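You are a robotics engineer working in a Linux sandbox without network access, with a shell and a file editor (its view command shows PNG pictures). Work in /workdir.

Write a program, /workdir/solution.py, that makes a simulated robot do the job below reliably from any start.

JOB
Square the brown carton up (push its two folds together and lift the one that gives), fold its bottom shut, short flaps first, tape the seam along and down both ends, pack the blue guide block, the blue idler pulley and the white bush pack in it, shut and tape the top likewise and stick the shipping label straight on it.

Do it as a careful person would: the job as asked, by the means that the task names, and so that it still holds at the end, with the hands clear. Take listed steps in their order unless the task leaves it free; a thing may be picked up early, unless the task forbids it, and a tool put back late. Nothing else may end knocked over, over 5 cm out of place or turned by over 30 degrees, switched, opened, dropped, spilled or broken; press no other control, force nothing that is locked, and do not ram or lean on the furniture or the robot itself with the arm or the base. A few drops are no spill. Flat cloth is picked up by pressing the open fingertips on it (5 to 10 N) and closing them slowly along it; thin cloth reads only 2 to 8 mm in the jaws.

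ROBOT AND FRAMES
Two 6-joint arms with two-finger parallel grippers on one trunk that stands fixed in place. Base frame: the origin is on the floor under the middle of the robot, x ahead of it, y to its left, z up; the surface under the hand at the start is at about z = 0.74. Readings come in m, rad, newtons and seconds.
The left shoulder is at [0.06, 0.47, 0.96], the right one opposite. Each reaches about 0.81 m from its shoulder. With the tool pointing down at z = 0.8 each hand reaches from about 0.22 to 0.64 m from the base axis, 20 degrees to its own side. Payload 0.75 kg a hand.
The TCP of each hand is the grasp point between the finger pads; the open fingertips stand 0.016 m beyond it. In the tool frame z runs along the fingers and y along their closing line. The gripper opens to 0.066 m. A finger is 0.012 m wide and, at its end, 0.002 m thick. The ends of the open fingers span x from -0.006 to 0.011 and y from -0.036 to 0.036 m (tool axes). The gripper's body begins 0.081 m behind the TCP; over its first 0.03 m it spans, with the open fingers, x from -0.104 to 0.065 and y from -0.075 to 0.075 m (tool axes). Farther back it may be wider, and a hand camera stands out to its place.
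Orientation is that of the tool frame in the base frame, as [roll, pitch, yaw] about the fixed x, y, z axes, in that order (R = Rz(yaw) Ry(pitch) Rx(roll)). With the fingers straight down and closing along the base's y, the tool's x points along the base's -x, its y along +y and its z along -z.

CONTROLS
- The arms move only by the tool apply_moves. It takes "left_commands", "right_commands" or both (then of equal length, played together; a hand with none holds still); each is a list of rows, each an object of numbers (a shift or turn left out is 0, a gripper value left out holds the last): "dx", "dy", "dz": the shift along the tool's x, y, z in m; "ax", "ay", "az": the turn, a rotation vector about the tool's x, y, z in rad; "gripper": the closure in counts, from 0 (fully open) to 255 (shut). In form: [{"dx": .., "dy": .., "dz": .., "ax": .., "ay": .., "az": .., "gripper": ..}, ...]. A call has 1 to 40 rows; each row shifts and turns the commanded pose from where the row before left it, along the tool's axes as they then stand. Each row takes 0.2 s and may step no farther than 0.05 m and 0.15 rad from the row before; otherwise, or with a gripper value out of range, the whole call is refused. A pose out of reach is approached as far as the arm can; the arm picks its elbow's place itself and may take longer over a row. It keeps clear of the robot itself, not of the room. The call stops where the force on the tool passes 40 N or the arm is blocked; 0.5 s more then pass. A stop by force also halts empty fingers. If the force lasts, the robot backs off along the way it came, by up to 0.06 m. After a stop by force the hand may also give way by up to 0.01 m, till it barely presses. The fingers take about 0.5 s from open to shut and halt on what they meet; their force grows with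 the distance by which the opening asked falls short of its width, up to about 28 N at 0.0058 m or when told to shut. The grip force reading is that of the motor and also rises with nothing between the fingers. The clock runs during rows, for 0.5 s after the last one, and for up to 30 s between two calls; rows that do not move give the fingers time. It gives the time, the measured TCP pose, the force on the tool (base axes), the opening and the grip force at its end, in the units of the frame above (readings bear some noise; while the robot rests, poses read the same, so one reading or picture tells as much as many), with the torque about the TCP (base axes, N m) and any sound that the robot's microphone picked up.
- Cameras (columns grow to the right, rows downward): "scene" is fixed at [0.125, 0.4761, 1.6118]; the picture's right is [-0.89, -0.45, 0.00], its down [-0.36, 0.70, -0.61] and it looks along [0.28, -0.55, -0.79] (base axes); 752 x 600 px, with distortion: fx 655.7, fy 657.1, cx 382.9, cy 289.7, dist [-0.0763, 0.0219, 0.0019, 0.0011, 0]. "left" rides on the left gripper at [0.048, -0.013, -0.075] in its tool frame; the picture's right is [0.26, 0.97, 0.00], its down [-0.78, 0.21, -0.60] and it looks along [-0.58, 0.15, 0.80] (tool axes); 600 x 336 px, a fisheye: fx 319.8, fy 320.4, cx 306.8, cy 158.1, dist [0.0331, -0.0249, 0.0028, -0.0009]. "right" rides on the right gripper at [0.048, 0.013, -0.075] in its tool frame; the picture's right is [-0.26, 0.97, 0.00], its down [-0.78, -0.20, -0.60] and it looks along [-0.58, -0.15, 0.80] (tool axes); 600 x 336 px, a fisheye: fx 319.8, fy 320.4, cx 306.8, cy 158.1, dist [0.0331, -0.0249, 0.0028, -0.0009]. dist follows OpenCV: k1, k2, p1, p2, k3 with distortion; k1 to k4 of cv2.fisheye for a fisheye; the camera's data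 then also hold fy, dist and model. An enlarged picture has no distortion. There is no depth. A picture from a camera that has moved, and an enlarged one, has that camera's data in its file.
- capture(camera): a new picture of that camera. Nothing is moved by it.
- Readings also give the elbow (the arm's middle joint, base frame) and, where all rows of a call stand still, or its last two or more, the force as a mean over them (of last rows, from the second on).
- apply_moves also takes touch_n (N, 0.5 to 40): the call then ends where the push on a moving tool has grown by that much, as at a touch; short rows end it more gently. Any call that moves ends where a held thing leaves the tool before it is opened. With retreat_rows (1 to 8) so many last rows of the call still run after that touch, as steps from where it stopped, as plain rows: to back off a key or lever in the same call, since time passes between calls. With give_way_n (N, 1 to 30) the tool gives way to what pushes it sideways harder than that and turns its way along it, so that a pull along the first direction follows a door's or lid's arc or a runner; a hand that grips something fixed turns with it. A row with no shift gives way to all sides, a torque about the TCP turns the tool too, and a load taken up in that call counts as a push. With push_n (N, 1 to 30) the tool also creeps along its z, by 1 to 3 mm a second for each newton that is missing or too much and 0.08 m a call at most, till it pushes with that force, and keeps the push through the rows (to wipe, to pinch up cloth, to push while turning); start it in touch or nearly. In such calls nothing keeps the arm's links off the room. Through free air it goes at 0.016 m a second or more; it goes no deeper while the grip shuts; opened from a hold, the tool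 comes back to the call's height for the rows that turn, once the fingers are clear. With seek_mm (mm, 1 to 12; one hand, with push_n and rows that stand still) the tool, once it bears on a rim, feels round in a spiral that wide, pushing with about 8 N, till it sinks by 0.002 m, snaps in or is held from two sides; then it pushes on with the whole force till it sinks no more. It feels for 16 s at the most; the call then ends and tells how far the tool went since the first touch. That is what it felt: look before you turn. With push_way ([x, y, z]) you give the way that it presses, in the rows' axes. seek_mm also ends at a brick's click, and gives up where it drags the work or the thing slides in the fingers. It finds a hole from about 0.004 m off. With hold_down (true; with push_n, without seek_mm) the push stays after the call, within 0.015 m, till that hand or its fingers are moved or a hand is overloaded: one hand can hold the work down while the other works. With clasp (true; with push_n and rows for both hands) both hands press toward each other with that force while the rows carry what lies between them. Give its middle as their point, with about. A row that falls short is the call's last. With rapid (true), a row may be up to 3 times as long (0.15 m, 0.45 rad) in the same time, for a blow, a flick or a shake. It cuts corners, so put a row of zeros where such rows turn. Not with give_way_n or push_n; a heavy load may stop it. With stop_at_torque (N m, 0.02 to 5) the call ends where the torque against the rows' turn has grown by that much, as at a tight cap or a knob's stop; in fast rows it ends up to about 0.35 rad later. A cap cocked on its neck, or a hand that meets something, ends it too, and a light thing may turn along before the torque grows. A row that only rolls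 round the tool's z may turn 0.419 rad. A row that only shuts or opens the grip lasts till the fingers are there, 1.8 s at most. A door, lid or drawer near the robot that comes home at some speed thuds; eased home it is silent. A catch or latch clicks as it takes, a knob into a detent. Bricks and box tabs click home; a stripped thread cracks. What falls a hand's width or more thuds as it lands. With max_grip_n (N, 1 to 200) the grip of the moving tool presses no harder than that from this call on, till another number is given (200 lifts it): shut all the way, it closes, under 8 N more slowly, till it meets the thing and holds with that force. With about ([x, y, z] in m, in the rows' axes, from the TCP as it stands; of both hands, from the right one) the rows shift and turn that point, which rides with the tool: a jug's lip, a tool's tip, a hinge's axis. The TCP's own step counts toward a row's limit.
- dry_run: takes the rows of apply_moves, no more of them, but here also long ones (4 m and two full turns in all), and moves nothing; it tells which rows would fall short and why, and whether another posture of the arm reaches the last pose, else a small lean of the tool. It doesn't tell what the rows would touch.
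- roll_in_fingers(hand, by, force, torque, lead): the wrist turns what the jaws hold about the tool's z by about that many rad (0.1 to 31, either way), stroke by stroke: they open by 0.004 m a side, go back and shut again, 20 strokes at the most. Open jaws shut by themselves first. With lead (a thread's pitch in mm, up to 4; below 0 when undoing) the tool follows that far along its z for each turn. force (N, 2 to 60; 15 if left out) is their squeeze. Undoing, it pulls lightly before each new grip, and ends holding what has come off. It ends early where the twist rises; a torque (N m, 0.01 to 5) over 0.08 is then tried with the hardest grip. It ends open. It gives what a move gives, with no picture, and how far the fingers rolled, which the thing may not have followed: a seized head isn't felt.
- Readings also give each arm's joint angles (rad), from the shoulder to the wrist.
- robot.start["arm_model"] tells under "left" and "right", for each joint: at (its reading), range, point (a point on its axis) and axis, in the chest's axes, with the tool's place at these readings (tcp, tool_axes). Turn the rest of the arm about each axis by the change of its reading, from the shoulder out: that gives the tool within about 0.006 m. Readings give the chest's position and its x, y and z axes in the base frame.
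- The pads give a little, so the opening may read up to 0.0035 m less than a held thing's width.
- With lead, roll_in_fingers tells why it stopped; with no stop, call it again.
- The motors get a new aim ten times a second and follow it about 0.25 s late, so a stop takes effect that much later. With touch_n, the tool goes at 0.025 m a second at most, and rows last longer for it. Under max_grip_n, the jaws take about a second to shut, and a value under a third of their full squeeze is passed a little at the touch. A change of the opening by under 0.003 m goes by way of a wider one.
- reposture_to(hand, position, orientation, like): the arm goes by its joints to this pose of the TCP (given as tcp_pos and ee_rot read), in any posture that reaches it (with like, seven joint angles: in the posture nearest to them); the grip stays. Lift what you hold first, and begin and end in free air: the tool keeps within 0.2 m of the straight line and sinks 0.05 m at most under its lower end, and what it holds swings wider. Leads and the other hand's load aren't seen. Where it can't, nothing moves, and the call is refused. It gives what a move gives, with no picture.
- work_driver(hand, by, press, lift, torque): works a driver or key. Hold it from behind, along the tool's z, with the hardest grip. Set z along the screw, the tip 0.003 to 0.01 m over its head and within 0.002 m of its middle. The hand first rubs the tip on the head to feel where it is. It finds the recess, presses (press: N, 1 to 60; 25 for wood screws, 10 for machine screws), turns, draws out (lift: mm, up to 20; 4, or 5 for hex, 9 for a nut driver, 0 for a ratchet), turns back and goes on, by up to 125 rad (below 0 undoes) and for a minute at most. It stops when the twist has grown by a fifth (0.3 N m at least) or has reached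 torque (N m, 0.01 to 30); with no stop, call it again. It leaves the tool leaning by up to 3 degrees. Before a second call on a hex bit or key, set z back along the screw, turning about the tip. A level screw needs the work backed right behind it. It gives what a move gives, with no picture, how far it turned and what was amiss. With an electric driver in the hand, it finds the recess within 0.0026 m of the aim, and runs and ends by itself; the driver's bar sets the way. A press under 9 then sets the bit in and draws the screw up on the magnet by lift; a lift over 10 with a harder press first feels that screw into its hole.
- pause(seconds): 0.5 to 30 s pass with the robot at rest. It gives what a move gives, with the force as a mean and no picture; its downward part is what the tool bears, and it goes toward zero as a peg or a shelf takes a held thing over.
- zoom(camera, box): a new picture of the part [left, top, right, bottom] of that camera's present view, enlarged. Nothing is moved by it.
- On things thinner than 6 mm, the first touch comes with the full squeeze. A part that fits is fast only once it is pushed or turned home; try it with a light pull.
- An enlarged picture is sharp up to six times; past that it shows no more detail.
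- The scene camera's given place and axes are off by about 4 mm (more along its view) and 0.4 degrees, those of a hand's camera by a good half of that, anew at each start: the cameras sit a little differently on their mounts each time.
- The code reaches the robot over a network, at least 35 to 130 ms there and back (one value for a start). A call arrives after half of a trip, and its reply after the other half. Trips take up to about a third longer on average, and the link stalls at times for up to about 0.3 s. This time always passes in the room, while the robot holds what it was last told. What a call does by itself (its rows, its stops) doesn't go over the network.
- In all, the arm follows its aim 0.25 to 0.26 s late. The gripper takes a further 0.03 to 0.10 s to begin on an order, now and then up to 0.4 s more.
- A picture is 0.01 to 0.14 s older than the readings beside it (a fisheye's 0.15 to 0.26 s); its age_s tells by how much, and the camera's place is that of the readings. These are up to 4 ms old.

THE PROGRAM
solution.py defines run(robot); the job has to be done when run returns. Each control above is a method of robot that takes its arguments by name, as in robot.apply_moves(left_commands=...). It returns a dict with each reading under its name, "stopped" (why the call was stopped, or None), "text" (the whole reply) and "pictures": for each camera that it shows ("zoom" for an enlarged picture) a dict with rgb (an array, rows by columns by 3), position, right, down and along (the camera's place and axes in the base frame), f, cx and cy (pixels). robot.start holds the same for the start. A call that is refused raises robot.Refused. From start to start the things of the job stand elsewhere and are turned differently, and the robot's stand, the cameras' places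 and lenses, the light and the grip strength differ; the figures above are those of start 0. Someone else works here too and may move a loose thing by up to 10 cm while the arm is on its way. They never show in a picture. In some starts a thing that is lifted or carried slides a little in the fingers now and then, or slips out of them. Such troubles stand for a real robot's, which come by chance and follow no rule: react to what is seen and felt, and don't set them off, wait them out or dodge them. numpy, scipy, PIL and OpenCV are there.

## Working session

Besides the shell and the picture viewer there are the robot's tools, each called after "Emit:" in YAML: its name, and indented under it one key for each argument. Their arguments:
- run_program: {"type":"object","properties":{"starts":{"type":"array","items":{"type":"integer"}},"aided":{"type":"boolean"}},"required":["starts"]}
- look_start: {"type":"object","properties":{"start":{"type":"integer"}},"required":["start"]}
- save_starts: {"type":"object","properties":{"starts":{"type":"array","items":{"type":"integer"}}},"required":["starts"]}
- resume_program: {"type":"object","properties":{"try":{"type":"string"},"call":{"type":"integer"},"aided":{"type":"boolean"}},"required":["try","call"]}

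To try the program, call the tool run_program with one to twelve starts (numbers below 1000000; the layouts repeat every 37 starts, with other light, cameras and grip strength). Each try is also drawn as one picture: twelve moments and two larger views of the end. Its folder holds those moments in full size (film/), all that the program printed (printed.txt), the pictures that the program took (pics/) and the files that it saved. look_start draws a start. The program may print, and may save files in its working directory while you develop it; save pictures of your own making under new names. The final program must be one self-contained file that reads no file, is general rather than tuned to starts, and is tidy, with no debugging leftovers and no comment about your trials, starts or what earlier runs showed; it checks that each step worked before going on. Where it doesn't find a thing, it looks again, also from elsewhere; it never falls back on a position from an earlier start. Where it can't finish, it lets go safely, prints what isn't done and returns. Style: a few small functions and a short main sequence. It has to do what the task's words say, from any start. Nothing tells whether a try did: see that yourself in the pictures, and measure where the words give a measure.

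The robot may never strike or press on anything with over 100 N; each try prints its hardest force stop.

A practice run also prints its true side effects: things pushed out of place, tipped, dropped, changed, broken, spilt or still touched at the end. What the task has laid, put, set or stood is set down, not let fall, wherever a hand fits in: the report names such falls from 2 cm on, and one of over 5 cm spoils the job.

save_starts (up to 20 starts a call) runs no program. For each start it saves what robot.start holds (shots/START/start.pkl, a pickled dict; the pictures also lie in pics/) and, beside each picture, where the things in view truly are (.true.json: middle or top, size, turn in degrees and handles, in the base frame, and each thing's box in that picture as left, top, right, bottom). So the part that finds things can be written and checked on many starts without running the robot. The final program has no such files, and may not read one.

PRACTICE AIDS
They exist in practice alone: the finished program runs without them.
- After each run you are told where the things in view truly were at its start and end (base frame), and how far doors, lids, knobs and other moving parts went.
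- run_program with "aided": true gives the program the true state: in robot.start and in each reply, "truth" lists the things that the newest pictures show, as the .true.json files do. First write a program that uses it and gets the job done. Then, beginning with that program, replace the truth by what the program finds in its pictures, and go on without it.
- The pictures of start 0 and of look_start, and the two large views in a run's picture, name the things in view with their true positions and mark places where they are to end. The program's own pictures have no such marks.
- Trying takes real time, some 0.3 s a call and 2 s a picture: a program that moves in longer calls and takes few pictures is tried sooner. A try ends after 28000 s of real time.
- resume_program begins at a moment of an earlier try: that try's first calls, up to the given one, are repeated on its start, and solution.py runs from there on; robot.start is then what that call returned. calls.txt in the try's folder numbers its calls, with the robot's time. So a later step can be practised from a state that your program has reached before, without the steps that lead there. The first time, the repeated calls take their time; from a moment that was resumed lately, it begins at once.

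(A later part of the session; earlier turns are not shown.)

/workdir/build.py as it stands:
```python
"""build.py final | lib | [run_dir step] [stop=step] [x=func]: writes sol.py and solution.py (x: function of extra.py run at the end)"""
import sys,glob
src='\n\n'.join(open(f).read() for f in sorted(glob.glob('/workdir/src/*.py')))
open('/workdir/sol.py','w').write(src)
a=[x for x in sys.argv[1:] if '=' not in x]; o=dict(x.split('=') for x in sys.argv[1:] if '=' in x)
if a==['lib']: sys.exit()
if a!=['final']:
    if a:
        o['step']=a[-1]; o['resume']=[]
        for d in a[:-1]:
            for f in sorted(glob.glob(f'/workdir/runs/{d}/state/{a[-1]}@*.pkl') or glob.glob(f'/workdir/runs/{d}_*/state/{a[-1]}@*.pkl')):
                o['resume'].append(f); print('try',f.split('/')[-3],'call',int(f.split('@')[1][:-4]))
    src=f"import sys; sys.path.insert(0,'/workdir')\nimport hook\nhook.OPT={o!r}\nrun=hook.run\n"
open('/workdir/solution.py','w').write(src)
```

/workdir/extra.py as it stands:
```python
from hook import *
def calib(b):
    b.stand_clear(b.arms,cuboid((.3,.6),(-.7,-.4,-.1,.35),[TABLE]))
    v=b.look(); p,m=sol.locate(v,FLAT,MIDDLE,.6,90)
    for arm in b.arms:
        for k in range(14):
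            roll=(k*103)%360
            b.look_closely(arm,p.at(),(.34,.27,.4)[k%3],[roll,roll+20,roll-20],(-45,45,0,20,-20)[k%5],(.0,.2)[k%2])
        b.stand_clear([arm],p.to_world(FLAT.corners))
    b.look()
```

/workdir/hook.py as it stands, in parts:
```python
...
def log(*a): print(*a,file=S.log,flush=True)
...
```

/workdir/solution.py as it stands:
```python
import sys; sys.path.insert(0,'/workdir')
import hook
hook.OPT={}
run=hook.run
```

```bash
cd /workdir
sed -n '/FIT/,$p' runs/053_start0/log.txt | grep -v " pic \|stand_clear" | sed 's/||.*//' | cut -c1-170; for s in 6 13 24; do echo; grep -h "FIT\|see\|<gun\|<block\|<pack" runs/053_start$s/log.txt | sed 's/||.*//; s/.*| [lr] [-0-9,]* //' | cut -c1-150; done
```

```text
    FIT 12 0.84 ['-12,-3,7,8,-26,23', '24,3,6,-95,12,-9'] ['3,0,-3', '-1,2,-1'] 0,0,7,-1,-1,3
    see flat carton 419,-156 y0.9 m0.67 ERR -1,-6 y0.9
===== 1 find the other things
    see label 532,166 y0.0 m0.93 ERR -3,-4 y0.0
    see guide block 425,123 y-35.5 m0.93 ERR -3,-5 y0.5
    see idler pulley 286,254 y120.0 m0.91 ERR -2,-4 y39.0
    see bush pack 461,291 y-80.5 m0.80 ERR -3,-4 y0.5
    see tape gun 464,-476 y10.0 m0.80 ERR 2,-5 y0.0
===== 2 make room
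    see guide block 425,123 y-35.5 m0.94 ERR -3,-5 y0.5
[64] 104s hover_and_look<pick | l 391,152,861 e 3,3,4 f 0,-0,2 o66 
    see guide block 428,123 y-36.0 m0.69 ERR 0,-5 y0.0
[67] 107s pick<set_aside | l 413,135,876 e 2,-0,3 f -2,2,-0 o66 
[68] 108s pick<set_aside | l 419,132,783 e 3,1,3 f 1,-2,1 o66 
[69] 109s settle<pick | l 419,132,781 e 3,0,1 f 2,0,2 o66 
[70] 110s settle<pick | l 416,131,778 e -1,-0,-2 f 0,-0,1 o66 
[71] 111s settle<pick | l 415,131,778 e -1,-1,-2 f 1,-1,0 o66 
[72] 112s pick<set_aside | l 429,120,749 e 1,-2,1 f -2,2,2 o66 
[73] 115s pick<set_aside | l 401,112,868 e -4,-2,-3 f 0,-1,-3 o51 <block 2,3,-7 t1> 
[74] 125s set_aside<make_room | l 321,421,870 e 1,1,2 f 0,1,-1 o51 <block 3,2,-8 t1> 
[75] 128s set_aside<make_room | l 322,419,750 e 2,-1,2 f -2,1,5 o51 <block 4,2,-8 t1> 
[76] 133s set_aside<make_room | l 308,417,880 e 5,-3,6 f 1,0,-2 o66 
    see guide block 294,279 y71.0 m0.16 ERR -22,-142 y71.0
    see guide block 288,250 y-58.5 m-0.12 ERR -28,-171 y-58.5
[83] 154s look_closely<views_of | l 263,400,1016 e 1,-0,1 f -0,0,1 o66 
    see guide block 318,419 y-0.5 m0.93 ERR 2,-2 y-0.5
===== 3 park the gun
[87] 159s look_closely<take_gun | r 355,-468,940 e 5,1,1 f -5,1,-0 o66 
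    see tape gun 466,-476 y9.5 m0.79 ERR 4,-5 y-0.5
[90] 168s take_gun<park_gun | r 401,-511,866 e -0,4,1 f -1,2,1 o50 
[91] 170s take_gun<park_gun | r 405,-512,746 e 3,3,1 f -1,-1,2 o50 <gun 39,-21,7 -28,-3,-58 t0> 
[92] 173s take_gun<park_gun | r 406,-512,847 e 4,2,2 f 0,-1,-7 o22 <gun 38,-23,7 -30,-5,-57 t0> 
[93] 175s lay_gun<park_gun | r 450,-633,839 e 0,4,-6 f -2,1,-4 o22 <gun 39,-24,6 -29,-7,-58 t1> 
[94] 178s lay_gun<park_gun | r 454,-635,745 e 4,2,0 f -5,2,7 o22 <gun 40,-24,6 -28,-7,-59 t0> 
[95] 182s lay_gun<park_gun | r 453,-635,864 e 3,2,-1 f 1,-0,-2 o50 
===== 4 line the carton up
    see flat carton 415,-156 y-0.1 m0.69 ERR -5,-6 y-0.1
[102] 199s slide_flat<line_up | l 417,-45,852 e 2,1,4 f -2,3,1 o0 | r 414,-265,850 e -1,1,2 f -1,0,1 o0 
[103] 204s slide_flat<line_up | l 389,-112,842 e -1,3,-6 f 1,-1,-2 o0 | r 394,-333,853 e 3,2,5 f 0,0,-3 o0 
    see flat carton 403,-223 y-2.1 m0.66 ERR -3,-5 y-0.1
DONE 213s call 109 C 409,-133,827 y-2 up0.00 fb0 lw2 rw2

    see flat carton 464,-241 y-0.5 m0.79 ERR -6,9 y-0.5
    FIT 11 1.01 ['-10,-8,12,39,11,43', '-13,-3,-0,51,1,30'] ['-3,0,2', '-2,-1,-2'] 2,2,6,-2,3,-2
    see flat carton 469,-250 y0.5 m0.81 ERR -1,-0 y0.5
    see label 584,74 y0.5 m0.79 ERR -1,4 y0.5
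    see guide block 429,63 y-26.5 m0.84 ERR -1,5 y-0.5
    see idler pulley 342,208 y151.0 m0.76 ERR -1,6 y-32.0
    see bush pack 458,190 y54.0 m0.78 ERR -1,6 y0.0
    see tape gun 519,-567 y10.5 m0.69 ERR 6,4 y0.5
    see bush pack 458,190 y54.0 m0.76 ERR -1,6 y0.0
    see bush pack 457,189 y54.5 m0.83 ERR -2,5 y0.5
e -1,2,-5 f -0,-0,-4 o44 <pack 4,-5,-7 t1> 
e 1,-2,1 f 0,-1,-0 o44 <pack 5,-4,-7 t1> 
e 1,-2,2 f 2,-1,1 o44 <pack 5,-5,-7 t1> 
    see bush pack 345,341 y94.0 m0.53 ERR -1,8 y4.0
    see bush pack 345,341 y93.5 m0.55 ERR -1,8 y3.5
    see bush pack 342,334 y90.0 m0.66 ERR -4,1 y0.0
    see guide block 429,63 y-27.0 m0.85 ERR -1,5 y-1.0
    see guide block 429,60 y-26.0 m0.94 ERR -1,2 y0.0
e -3,-3,-5 f 2,-2,-3 o51 <block -2,-2,-5 t1> 
e 2,-1,-2 f 2,-1,-0 o51 <block -2,-3,-6 t1> 
e -0,-2,0 f 0,-0,1 o51 <block -3,-2,-7 t1> 
    see guide block 463,343 y0.0 m0.87 ERR 0,7 y0.0
    see tape gun 521,-569 y10.5 m0.75 ERR 8,2 y0.5
e 3,3,1 f -5,1,7 o50 <gun 36,-14,4 -31,4,-61 t0> 
e 3,3,-3 f 1,0,-7 o22 <gun 36,-14,5 -32,3,-60 t1> 
e -0,4,-7 f 4,-2,-6 o22 <gun 37,-14,6 -31,2,-59 t2> 
e 5,3,3 f -6,2,10 o22 <gun 36,-15,5 -32,1,-60 t0> 
e 1,4,-2 f 0,-1,-3 o50 <gun -41,-3,91 -108,20,27 t0> 
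    see flat carton 469,-250 y0.0 m0.81 ERR -1,-0 y0.0

    see flat carton 443,-155 y-83.5 m0.89 ERR 4,7 y-0.5
    FIT 12 1.0 ['11,-5,5,-33,26,-5', '19,-12,19,-59,-17,30'] ['-1,-1,-3', '1,5,-1'] -2,2,-9,-5,-3,-2
    see flat carton 437,-164 y96.7 m0.88 ERR -1,-3 y-0.3
    see label 544,101 y19.0 m0.87 ERR -2,1 y-1.0
    see guide block 332,79 y-40.5 m0.86 ERR -3,2 y-0.5
    see idler pulley 418,303 y132.5 m0.72 ERR -2,2 y-32.5
    see bush pack 365,188 y-11.0 m0.71 ERR -3,3 y0.0
    see tape gun 444,-433 y16.5 m0.60 ERR 5,2 y-0.5
    see bush pack 365,188 y-11.0 m0.70 ERR -3,3 y0.0
    see bush pack 363,183 y-11.5 m0.87 ERR -5,-2 y-0.5
e -3,-1,-4 f 0,0,-3 o44 <pack -3,3,-8 t1> 
e 0,-2,-1 f 0,0,-0 o44 <pack -5,1,-8 t0> 
e 2,-4,-0 f -0,1,3 o44 <pack -4,1,-7 t1> 
    see bush pack 304,443 y-4.5 m0.41 ERR -2,6 y-4.5
    see bush pack 304,443 y-4.5 m0.40 ERR -2,6 y-4.5
    see bush pack 300,437 y-0.5 m0.71 ERR -6,-0 y-0.5
    see guide block 332,79 y-40.5 m0.86 ERR -3,2 y-0.5
    see guide block 332,76 y-39.5 m0.94 ERR -3,-1 y0.5
e -3,-0,-4 f 1,1,-4 o52 <block 1,4,-6 t0> 
e 0,-1,-2 f 0,-1,1 o52 <block -3,2,1 t1> 
e 1,-2,5 f -7,1,23 o52 <block -3,1,-1 t0> 
    see guide block 422,442 y0.0 m0.88 ERR -2,3 y0.0
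    see tape gun 442,-435 y16.5 m0.77 ERR 3,0 y-0.5
e 5,2,2 f -1,-0,3 o50 <gun 38,-18,6 -30,1,-59 t0> 
e 4,0,4 f -1,0,-6 o22 <gun 37,-18,8 -25,-1,-63 t5> 
e -1,2,-5 f -2,2,-3 o22 <gun 36,-19,7 -26,-2,-62 t6> 
e 3,1,2 f -4,2,7 o22 <gun 36,-20,5 -31,-3,-60 t0> 
    see flat carton 437,-164 y96.7 m0.87 ERR -1,-3 y-0.3

    see flat carton 418,-158 y0.0 m0.76 ERR -2,-8 y0.0
    FIT 12 0.93 ['-5,1,4,22,1,-29', '-7,-4,-1,22,7,-26'] ['-4,3,1', '1,4,-4'] 1,1,-4,7,-2,-2
    see flat carton 420,-151 y0.8 m0.74 ERR 0,-1 y0.8
    see label 533,172 y0.5 m0.78 ERR -2,2 y0.5
    see guide block 423,104 y10.0 m0.88 ERR -2,2 y1.0
    see idler pulley 288,274 y166.5 m0.85 ERR -4,2 y50.5
    see bush pack 420,204 y-32.5 m0.69 ERR -3,3 y0.5
    see tape gun 471,-470 y9.5 m0.75 ERR 9,1 y-0.5
    see guide block 423,104 y10.0 m0.88 ERR -2,2 y1.0
    see guide block 424,103 y9.5 m0.93 ERR -1,1 y0.5
e -4,0,-1 f 1,-0,-2 o51 <block -1,-1,-4 t1> 
e 0,-1,0 f 1,0,1 o51 <block -3,-2,-5 t1> 
e 2,-3,1 f -1,1,11 o51 <block -3,-2,-5 t1> 
    see guide block 321,439 y0.5 m0.84 ERR -4,4 y0.5
    see tape gun 467,-470 y10.0 m0.76 ERR 5,1 y0.0
e 4,4,2 f -4,-1,12 o50 <gun 38,-14,6 -30,3,-60 t0> 
e 3,2,2 f -1,-0,-6 o22 <gun 38,-16,7 -29,1,-58 t1> 
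e -3,6,-7 f -3,2,-2 o22 <gun 39,-16,8 -29,0,-58 t2> 
e 5,2,3 f -7,3,13 o22 <gun 38,-18,7 -29,-0,-58 t0> 
    see flat carton 418,-151 y-0.2 m0.74 ERR -2,-1 y-0.2
    see flat carton 399,-217 y0.8 m0.75 ERR 0,-2 y0.8
```

```bash
cd /workdir && sed -n '4,$p' runs/018_*/solution.py; cut -c1-220 runs/018_*/printed.txt; cut -c1-220 runs/016_*/printed.txt; cut -c1-260 runs/022_*/printed.txt runs/023_*/printed.txt
```

```text
    b=Bot(robot,('016_start14',50))
    b.go(left=[(b.L.ap+(-.02,-.1,.003),)],right=[(b.Rr.ap+(0,-.1,0),)],v=.05); b.st()
    x=.42; B=V(x,b.T['right wall']['pivot'][1],.743); print(B)
    RR=Rx(40*D)@DOWN; tip=V(0,0,.016)
    C=lambda t,r: B+r*V(0,-np.cos(t*D),np.sin(t*D))
    def arc(*ts,r=.158):
        for t in ts:
            RR=Rx((30-(t-90)*.8)*D)@DOWN
            b.go(right=[(C(t,r)-RR@tip,RR)],v=.04); b.st(t,'r')
    arc(90)
    b.go(left=[(b.L.ap+(0,.04,.02),),((.3,.55,1),DOWN,None,.2)],v=.05); b.st()
    arc(100,110,120,130,140); b.pic()
    b.call('pause',seconds=3)
    arc(130,120,110,100,90)
    b.go(right=[(b.Rr.ap+(0,0,.06),)],v=.04); b.st('','r')
    b.call('pause',seconds=5); b.st('','r'); b.pic()
[51]  t=68.1 | l [ 0.417 -0.024  0.752] e[ 8  8 -4] f[-4  7  1] o0.0 | r [ 0.422 -0.29   0.927] e[ 2  0 -2] f[ 3 -1  0] o0.0 || C[0.414, -0.155, 0.743] y-91 t1 bb=0 lw=89 rw=89
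[ 0.42  -0.275  0.743]
[52] 90 t=69.3 | r [ 0.423 -0.285  0.929] e[ 3 -2 14] f[-4 -5 17] o0.0 || C[0.414, -0.155, 0.743] y-91 t1 bb=0 lw=90 rw=90
[53]  t=73.9 | l [0.299 0.549 0.996] e[-1 -1 -4] f[ 0  0 -2] o0.0 | r [ 0.423 -0.281  0.929] e[ 3  2 14] f[-1 -1 13] o0.0 || C[0.414, -0.155, 0.742] y-91 t0 bb=0 lw=91 rw=91
[54] 100 t=75.3 | r [ 0.423 -0.25   0.928] e[ 3  4 14] f[ 0  0 12] o0.0 || C[0.414, -0.155, 0.742] y-91 t0 bb=0 lw=100 rw=100
[55] 110 t=76.8 | r [ 0.422 -0.219  0.921] e[ 2  6 14] f[0 1 9] o0.0 || C[0.414, -0.155, 0.742] y-91 t0 bb=0 lw=110 rw=110
[56] 120 t=78.3 | r [ 0.418 -0.193  0.902] e[-2  5  7] f[-3 -2  3] o0.0 || C[0.409, -0.17, 0.742] y-90 t0 bb=0 fb=0 lw=124 rw=124
[57] 130 t=79.7 | r [ 0.417 -0.17   0.885] e[-3  3  5] f[-3 -2  2] o0.0 || C[0.41, -0.171, 0.742] y-90 t0 bb=0 fb=0 lw=133 rw=133
[58] 140 t=81.1 | r [ 0.427 -0.155  0.881] e[ 7 -4 20] f[-7 -9 20] o0.0 || C[0.42, -0.161, 0.742] y-89 t0 bb=0 fb=0 lw=135 rw=135
[61] 130 t=86.3 | r [ 0.42  -0.167  0.882] e[0 6 2] f[4 5 4] o0.0 || C[0.412, -0.171, 0.742] y-90 t0 bb=0 fb=0 lw=135 rw=135
[62] 120 t=87.7 | r [ 0.419 -0.193  0.893] e[-1  5 -2] f[3 3 1] o0.0 || C[0.41, -0.182, 0.742] y-90 t0 bb=0 fb=0 lw=129 rw=129
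[63] 110 t=89.1 | r [ 0.419 -0.221  0.908] e[-1  4  1] f[4 3 1] o0.0 || C[0.409, -0.187, 0.742] y-90 t0 bb=0 fb=0 lw=121 rw=121
[64] 100 t=90.6 | r [ 0.419 -0.245  0.917] e[-1  8  4] f[3 3 4] o0.0 || C[0.409, -0.188, 0.742] y-90 t0 bb=0 fb=0 lw=113 rw=113
[65] 90 t=92.0 | r [ 0.422 -0.274  0.924] e[2 9 9] f[4 3 9] o0.0 || C[0.409, -0.188, 0.742] y-90 t0 bb=0 fb=0 lw=104 rw=104
[66]  t=94.2 | r [ 0.418 -0.283  0.969] e[-2  0 -6] f[ 1  0 -2] o0.0 || C[0.406, -0.19, 0.742] y-91 t0 bb=0 fb=0 lw=91 rw=91
[67]  t=99.8 | r [ 0.418 -0.283  0.971] e[-2  0 -4] f[ 0  0 -2] o0.0 || C[0.406, -0.19, 0.742] y-91 t0 bb=0 fb=0 lw=91 rw=91
[ 0.423 -0.345  0.784] [ 0.42  -0.342  0.78 ]
[39]  t=55.9 | l [0.435 0.077 0.752] e[ 5 10  0] f[-4  6  2] o0.0 | r [ 0.419 -0.348  0.812] e[-1 -6 -5] f[ 0 -4 -3] o0.0 || C[0.426, -0.049, 0.751] y-93 t4 lw=8 rw=8
[40] 30 t=57.3 | l [0.436 0.078 0.752] e[ 7 10  0] f[-3  6  2] o0.0 | r [ 0.421 -0.342  0.838] e[  1 -11  -6] f[ 0 -6 -1] o0.0 || C[0.428, -0.048, 0.759] y-93 t8 lw=8 rw=8
[42] 45 t=59.3 | l [0.439 0.081 0.752] e[ 9 13  0] f[-2  6  2] o0.0 | r [ 0.418 -0.311  0.873] e[-2 -7 -6] f[ 0 -4 -2] o0.0 || C[0.428, -0.047, 0.747] y-94 t3 lw=36 rw=36
[44] 60 t=61.2 | l [0.437 0.079 0.752] e[ 7 11 -1] f[-2  4  0] o0.0 | r [ 0.419 -0.274  0.9  ] e[-1 -5 -6] f[-1 -2 -1] o0.0 || C[0.425, -0.05, 0.742] y-95 t0 bb=0 lw=57 rw=57
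[46] 75 t=63.2 | l [0.437 0.078 0.751] e[ 7 10 -1] f[-2  4  0] o0.0 | r [ 0.419 -0.234  0.919] e[-1 -6 -4] f[ 0 -2  0] o0.0 || C[0.424, -0.05, 0.742] y-95 t0 bb=0 lw=72 rw=72
[48] 88 t=65.0 | l [0.435 0.076 0.752] e[ 6  8 -1] f[-2  3  0] o0.0 | r [ 0.418 -0.194  0.933] e[-2 -4  3] f[-3 -3  2] o0.0 || C[0.422, -0.053, 0.745] y-95 t1 lw=86 rw=86
[51]  t=68.5 | l [0.433 0.091 0.839] e[  3   3 -13] f[ 4 -2 -4] o0.0 | r [ 0.42  -0.241  0.964] e[ 0 -1 -5] f[ 2  0 -2] o0.0 || C[0.438, -0.038, 0.811] y-87 t24 bb=0 fb=0 lw=74 rw=74
[52]  t=74.1 | l [0.433 0.091 0.84 ] e[  3   3 -12] f[ 3 -1 -3] o0.0 | r [ 0.42  -0.241  0.966] e[ 0 -1 -4] f[ 2  0 -1] o0.0 || C[0.437, -0.037, 0.812] y-87 t24 bb=0 fb=0 lw=74 rb=0 rw=74
[ 0.407 -0.19   0.827] [-0.01 -1.   -0.  ] [ 0.009 -0.     1.   ] [ 1.    -0.01  -0.009]
[69]  t=103.6 | l [ 0.407 -0.002  1.006] e[0 4 1] f[-3  3  0] o40.0 | r [ 0.403 -0.373  1.006] e[-4  0  1] f[-3  1  0] o40.0 || C[0.406, -0.19, 0.742] y-91 t0 bb=0 lw=91 rw=91
[70]  t=105.2 | l [ 0.408 -0.027  0.838] e[ 1  4 -2] f[-2  2  1] o40.0 | r [ 0.405 -0.346  0.847] e[-2  3  7] f[0 0 1] o40.0 || C[0.406, -0.19, 0.742] y-91 t0 bb=0 fb=0 lw=91 rw=91
[71]  t=106.8 | l [ 0.429 -0.05   0.839] e[23 21 -1] f[-8 19  7] o40.3 | r [ 0.417 -0.327  0.845] e[ 10 -18   5] f[  0 -14   6] o39.7 || C[0.421, -0.192, 0.742] y-93 t0 bb=0 fb=0 lw=94 rw=94
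[72]  t=109.0 | l [ 0.435 -0.051  0.914] e[ 28  18 -13] f[2 8 0] o40.0 | r [ 0.414 -0.328  0.931] e[  7 -17   5] f[ -1 -10   2] o40.0 || C[0.426, -0.185, 0.83] y-95 t3 bb=0 fb=0 lw=85 rw=85
[74]  t=113.0 | l [ 0.415 -0.003  0.912] e[ 25  16 -13] f[ 5  6 -3] o40.0 | r [ 0.397 -0.276  0.922] e[  7 -15  -3] f[  2 -10  -4] o40.3 || C[0.316, -0.134, 0.923] y-99 t89 bb=0 fb=0 lw=98 rw=98
[ 0.4   -0.147  0.924] [-0.15  -0.989 -0.   ] [ 0.989 -0.15   0.008] [ 0.008 -0.001 -1.   ]
[75]  t=115.0 | l [ 0.413 -0.     0.874] e[23 19 -1] f[-1 12  2] o40.0 | r [ 0.395 -0.273  0.878] e[  5 -12   3] f[ -3 -10   0] o40.3 || C[0.314, -0.133, 0.882] y-99 t89 bb=0 fb=0 lw=98 rw=98
[77]  t=117.2 | l [0.392 0.035 0.865] e[  2  -1 -10] f[ 2 -3 -4] o40.0 | r [ 0.389 -0.313  0.88 ] e[-1  3  5] f[-2  0  1] o40.0 || C[0.305, -0.134, 0.876] y-96 t90 bt=0 fb=0 ft=0 lw=96 rw=96
[ 0.39  -0.143  0.876] [-0.1   -0.995 -0.   ] [ 0.995 -0.1   -0.002] [-0.002  0.    -1.   ]
[78]  t=120.4 | l [0.393 0.071 1.074] e[  3   0 -13] f[ 1  0 -2] o40.0 | r [ 0.387 -0.354  1.084] e[-3 -2 -3] f[ 1  0 -1] o40.0 || C[0.305, -0.134, 0.876] y-96 t90 fb=0 lw=96 rw=96
[80]  t=122.1 | l [0.41  0.023 0.999] e[2 2 8] f[0 1 1] o0.0 | r [ 0.375 -0.292  0.995] e[ 0 -4  4] f[0 0 2] o0.0 || C[0.305, -0.134, 0.876] y-96 t90 fb=0 ft=0 lw=96 rw=96
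[81]  t=124.5 | l [ 0.417 -0.032  0.978] e[16 15 -1] f[-3  9  0] o0.0 | r [ 0.385 -0.232  0.983] e[  2 -11   4] f[-4 -6  3] o0.0 || C[0.314, -0.102, 0.876] y-98 t90 fb=0 ft=0 lb=43 lw=86 rb=22 rw=86
[82]  t=126.2 | l [0.411 0.011 0.982] e[  5   0 -13] f[ 5 -5  1] o0.0 | r [ 0.379 -0.279  0.997] e[ 3 -1  2] f[ 4  2 -1] o0.0 || C[0.309, -0.101, 0.876] y-97 t90 fb=-1 ft=1 lb=19 lw=82 rb=7 rw=82
[83]  t=129.8 | l [ 0.413 -0.057  0.947] e[15  7 10] f[ 2 -1  6] o0.0 | r [ 0.389 -0.202  0.95 ] e[ 4  1 13] f[ 0 -2 10] o0.0 || C[0.319, -0.106, 0.876] y-100 t90 bb=-1 fb=-1 ft=0 lb=79 lw=87 rb=84 rw=87
[84]  t=131.4 | l [ 0.406 -0.036  0.973] e[  4  -3 -16] f[ 6 -6  1] o0.0 | r [ 0.38  -0.235  0.987] e[-2 -1 -2] f[ 1  0 -1] o0.0 || C[0.311, -0.108, 0.876] y-99 t90 bb=-1 fb=-1 ft=2 lb=47 lw=87 rb=42 rw=87
[85]  t=134.7 | l [ 0.4   -0.059  0.914] e[ 1 -3  7] f[ 2 -3  4] o0.0 | r [ 0.383 -0.206  0.918] e[ 0  5 11] f[1 2 5] o0.0 || C[0.312, -0.115, 0.876] y-99 t90 bb=-1 fb=-1 ft=1 lb=113 lw=87 rb=122 rw=87
[86]  t=136.3 | l [ 0.398 -0.055  0.949] e[ -1   1 -18] f[ 0 -1 -1] o0.0 | r [ 0.381 -0.211  0.961] e[-3  1 -6] f[ 1  0 -2] o0.0 || C[0.311, -0.115, 0.876] y-98 t90 bb=-1 fb=-1 ft=1 lb=76 lw=87 rb=69 rw=87
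[87]  t=139.5 | l [ 0.391 -0.051  0.895] e[-11 -18  10] f[  5 -14   9] o0.0 | r [ 0.378 -0.212  0.905] e[-3 21 21] f[ 1 10 18] o0.0 || C[0.305, -0.114, 0.876] y-98 t90 bb=-1 fb=-2 ft=6 lb=131 lw=87 rb=136 rw=87
[88]  t=141.1 | l [ 0.401 -0.06   0.937] e[3 4 1] f[-4  6  0] o0.0 | r [ 0.382 -0.204  0.932] e[-3 -1 -5] f[ 0  1 -1] o0.0 || C[0.309, -0.116, 0.876] y-98 t90 bb=-1 fb=-1 ft=2 lb=89 lw=87 rb=107 rw=87
  ! ik left [ 0.399 -0.064  1.017] [ 0.894  0.879  0.     0.406  0.36   1.473 -0.742] 0.603 0.27
  ! call 90 None {'left hand out of reach, approached as far as the arm can': 'row 3 (row 3: the arm is stretched; short by 0.036 m and 0.0 rad)'}
[90]  t=142.5 | l [ 0.401 -0.061  1.012] e[  3   2 -45] f[-1  1  0] o0.0 | r [ 0.383 -0.204  1.051] e[-2 -1 -5] f[ 0  0 -1] o0.0 || C[0.309, -0.117, 0.876] y-98 t90 bb=-1 fb=-1 ft=2 lb=71 lw=87 rb=74 rw=87
[91]  t=153.2 | l [ 0.402 -0.062  1.014] e[  4   1 -43] f[0 0 0] o0.0 | r [ 0.383 -0.204  1.055] e[-2 -1 -2] f[ 1  0 -1] o0.0 || C[0.309, -0.117, 0.876] y-98 t90 bb=-1 fb=-1 ft=2 lb=71 lw=87 rb=74 rw=87
```

```bash
cd /workdir && ls && cat build.py && cat hook.py
```

```text
__pycache__
build.py
dev.py
extra.py
hook.py
kin.py
mock.py
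mont.py
pics
q.py
runs
shots
sol.py
solution.py
src
start0
tmp
truth.py
v.sh
"""build.py final | lib | [run_dir step] [stop=step] [x=func]: writes sol.py and solution.py (x: function of extra.py run at the end)"""
import sys,glob
src='\n\n'.join(open(f).read() for f in sorted(glob.glob('/workdir/src/*.py')))
open('/workdir/sol.py','w').write(src)
a=[x for x in sys.argv[1:] if '=' not in x]; o=dict(x.split('=') for x in sys.argv[1:] if '=' in x)
if a==['lib']: sys.exit()
if a!=['final']:
    if a:
        o['step']=a[-1]; o['resume']=[]
        for d in a[:-1]:
            for f in sorted(glob.glob(f'/workdir/runs/{d}/state/{a[-1]}@*.pkl') or glob.glob(f'/workdir/runs/{d}_*/state/{a[-1]}@*.pkl')):
                o['resume'].append(f); print('try',f.split('/')[-3],'call',int(f.split('@')[1][:-4]))
    src=f"import sys; sys.path.insert(0,'/workdir')\nimport hook\nhook.OPT={o!r}\nrun=hook.run\n"
open('/workdir/solution.py','w').write(src)
import sys,os,pickle,time,traceback,shutil
import sol
from sol import *
np.set_printoptions(precision=3,suppress=True,linewidth=220)
OPT={}
class S: n=0; T={}; fresh=set(); clock=0; log=None; b=None
def log(*a): print(*a,file=S.log,flush=True)
def say(*a): print(*a); log(*a)
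def mm(v): return ','.join('%.0f'%(1000*x) for x in v)
def who():
    f=sys._getframe(2); o=[]
    while f and len(o)<2:
        if f.f_code.co_name not in ('call','play','move','travel','perform','look','run','<lambda>','call_','play_'): o.append(f.f_code.co_name)
        f=f.f_back
    return '<'.join(o)
def tplaces(T):
    o={}
    for th,k,dy,off in ((BLOCK,'blue guide block',90,0),(PULLEY,'blue idler pulley',0,0),(PACK,'white bush pack',0,0),(LABEL,'shipping label',90,0),(FLAT,'brown carton',90,(0,-.085)),(GUN,'red tape gun',0,0)):
        if k not in T: continue
        t=T[k]; p=Place(*t['centre'][:2],t['yaw']+dy)
        if off: p=Place(*p.at(*off)[:2],p.yaw)
        if th is GUN: p=Place(*Place(*t['handles'][0][:2],p.yaw).at(.124,.027)[:2],p.yaw)
        o[th.name]=p
    return o
def cpose(T):
    """true middle of the walls and axes (eL, eW front->back, eH bottom->top)"""
    c=vec(*T['brown carton']['centre']); d=vec(*T['inside']['top'])-c; eL=turn(Z,T['brown carton']['yaw'])@X
    eW=turn(-eL,np.degrees(np.arctan2(.045,.086)))@unit(d-eL*(d@eL))
    return c+.085*eW,eL,eW,np.cross(eW,eL)
def truth():
    T=S.T; o=''
    if 'brown carton' in S.fresh and 'inside' in T:
        c,eL,eW,eH=cpose(T); o+=f"C {mm(c)} y{wrap(bearing(eL)+90,180):.0f} up{eH[2]:.2f}"
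    for n in sorted(S.fresh):
        if T[n].get('now') and n!='back wall': o+=' %s%d'%(''.join(w[0] for w in n.split()[:2]),T[n]['now'])
    return o
_call,_play,_locate=Rig.call,Rig.play,sol.locate
def call_(s,control,**k):
    r=_call(s,control,**k); S.n+=1; S.clock=r.get('clock',S.clock)
    if 'truth' in r:
        S.fresh={t['name'].replace('brown carton ','') for t in r['truth']}
        for t in r['truth']: S.T[t['name'].replace('brown carton ','')]=t
    known=('left_','right_','chest','clock','truth','pictures','text','stopped','left joints allow','right joints allow','taken','stops so')
    ex={a:b for a,b in r.items() if not a.startswith(known) and 'times;' not in a}
    if ex or r['stopped']: (log if list(ex)==['heard'] and not r['stopped'] else say)('  ! call',S.n,who(),r['stopped'] or '',ex)
    if control=='capture':
        c=k['camera']; p=r['pictures'][c]; cv2.imwrite(f'my/{S.n:03d}_{c}.png',p['rgb'][:,:,::-1])
        pickle.dump({'cam':{k:v for k,v in p.items() if k!='rgb'},'T':S.T,'fresh':S.fresh,'b':s,'who':who()},open(f'my/{S.n:03d}_{c}.pkl','wb')); log(f'[{S.n}] pic {c}',who())
    return r
def play_(s,orders):
    ok=_play(s,orders); o=f'[{S.n}] {S.clock:.0f}s {who()}'
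    for a in s.arms:
        if a in orders or a.aim.push.any(): o+=f' | {a.name[0]} {mm(a.pose.tip)} e {mm(a.pose.tip-a.aim.tip)} f {mm(a.force/1000)} o{a.gap*1000:.0f}'
    for a in s.arms:
        for k in ('red tape gun','blue guide block','blue idler pulley','white bush pack','shipping label'):
            if k in S.fresh and a.gap<.06 and norm(a.pose.tip-S.T[k]['centre'])<.1: o+=f" <{k.split()[-1]} "+' '.join(mm((x-a.pose.tip)@a.pose.axes) for x in [S.T[k]['centre']]+S.T[k].get('handles',[]))+f" t{S.T[k]['tilt']}>"
    log(o,'||',truth()); return ok
def locate_(view,thing,place,reach,swing):
    p,m=_locate(view,thing,place,reach,swing); t=tplaces(S.T).get(thing.name)
    if t is None and 'inside' in S.T and 'carton' in thing.name: c,eL,_,_=cpose(S.T); t=Place(c[0],c[1],bearing(eL)+90)
    if 'fit_errors' not in who(): log(f'    see {thing.name} {mm(p[:2])} y{p.yaw:.1f} m{m:.2f}',f'ERR {mm(vec(*p[:2])-t[:2])} y{wrap(p.yaw-t.yaw,180):.1f}' if t else '')
    return p,m
_fit=sol.fit_errors
def fit_(b,views,place):
    r=_fit(b,views,place); log('    FIT',len(views),round(r*1e3,2),[mm(a.joint_error) for a in b.arms],[mm(a.camera_error) for a in b.arms],mm(b.scene_error)); return r
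sol.fit_errors=fit_
Rig.__getstate__=lambda s:{k:v for k,v in s.__dict__.items() if k!='robot'}
def run(robot):
    Rig.call,Rig.play,sol.locate=call_,play_,locate_
    os.makedirs('my',exist_ok=True); os.makedirs('state',exist_ok=True); S.log=open('log.txt','w'); shutil.copy('/workdir/sol.py','sol.txt')
    steps=getattr(sol,'STEPS',[]); first=0
    if 'resume' in OPT:
        c=[pickle.load(open(f,'rb')) for f in OPT['resume']]
        b,S.n,S.T=min(c,key=lambda x:sum(norm(a.read_tcp-robot.start[a.name+'_tcp_pos']) for a in x[0].arms)); b.robot=robot; first=int(OPT['step'])
    else:
        b=Bench(robot)
        for t in robot.start.get('truth',[]): S.T[t['name'].replace('brown carton ','')]=t
    S.b=b
    def keep(i):
        if i!=first: b.wait(.5)
        pickle.dump((b,S.n,S.T),open(f'state/{i}@{S.n}.pkl','wb'))
    try:
        for i in range(first,int(OPT.get('stop',len(steps)))+1):
            keep(i)
            if i==int(OPT.get('stop',len(steps))): break
            log('=====',i,steps[i][0]); steps[i][1](b)
        if 'x' in OPT:
            import extra; getattr(extra,OPT['x'])(b)
        say(f'DONE {S.clock:.0f}s call {S.n}',truth())
    except Failed as e: say(f'FAILED step {i} call {S.n} {S.clock:.0f}s:',e,truth()); log(traceback.format_exc())
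    except Exception: say(traceback.format_exc()[-900:])
def view(f):
    d=pickle.load(open(f[:-3]+'pkl','rb')); b=d['b']; n=f.split('_')[-1][:-4]
    v=View(dict(d['cam'],rgb=cv2.imread(f[:-3]+'png')[:,:,::-1]),b.tints[n],getattr(b,n,None)).correct(b.scene_error); v.d=d; return v
```

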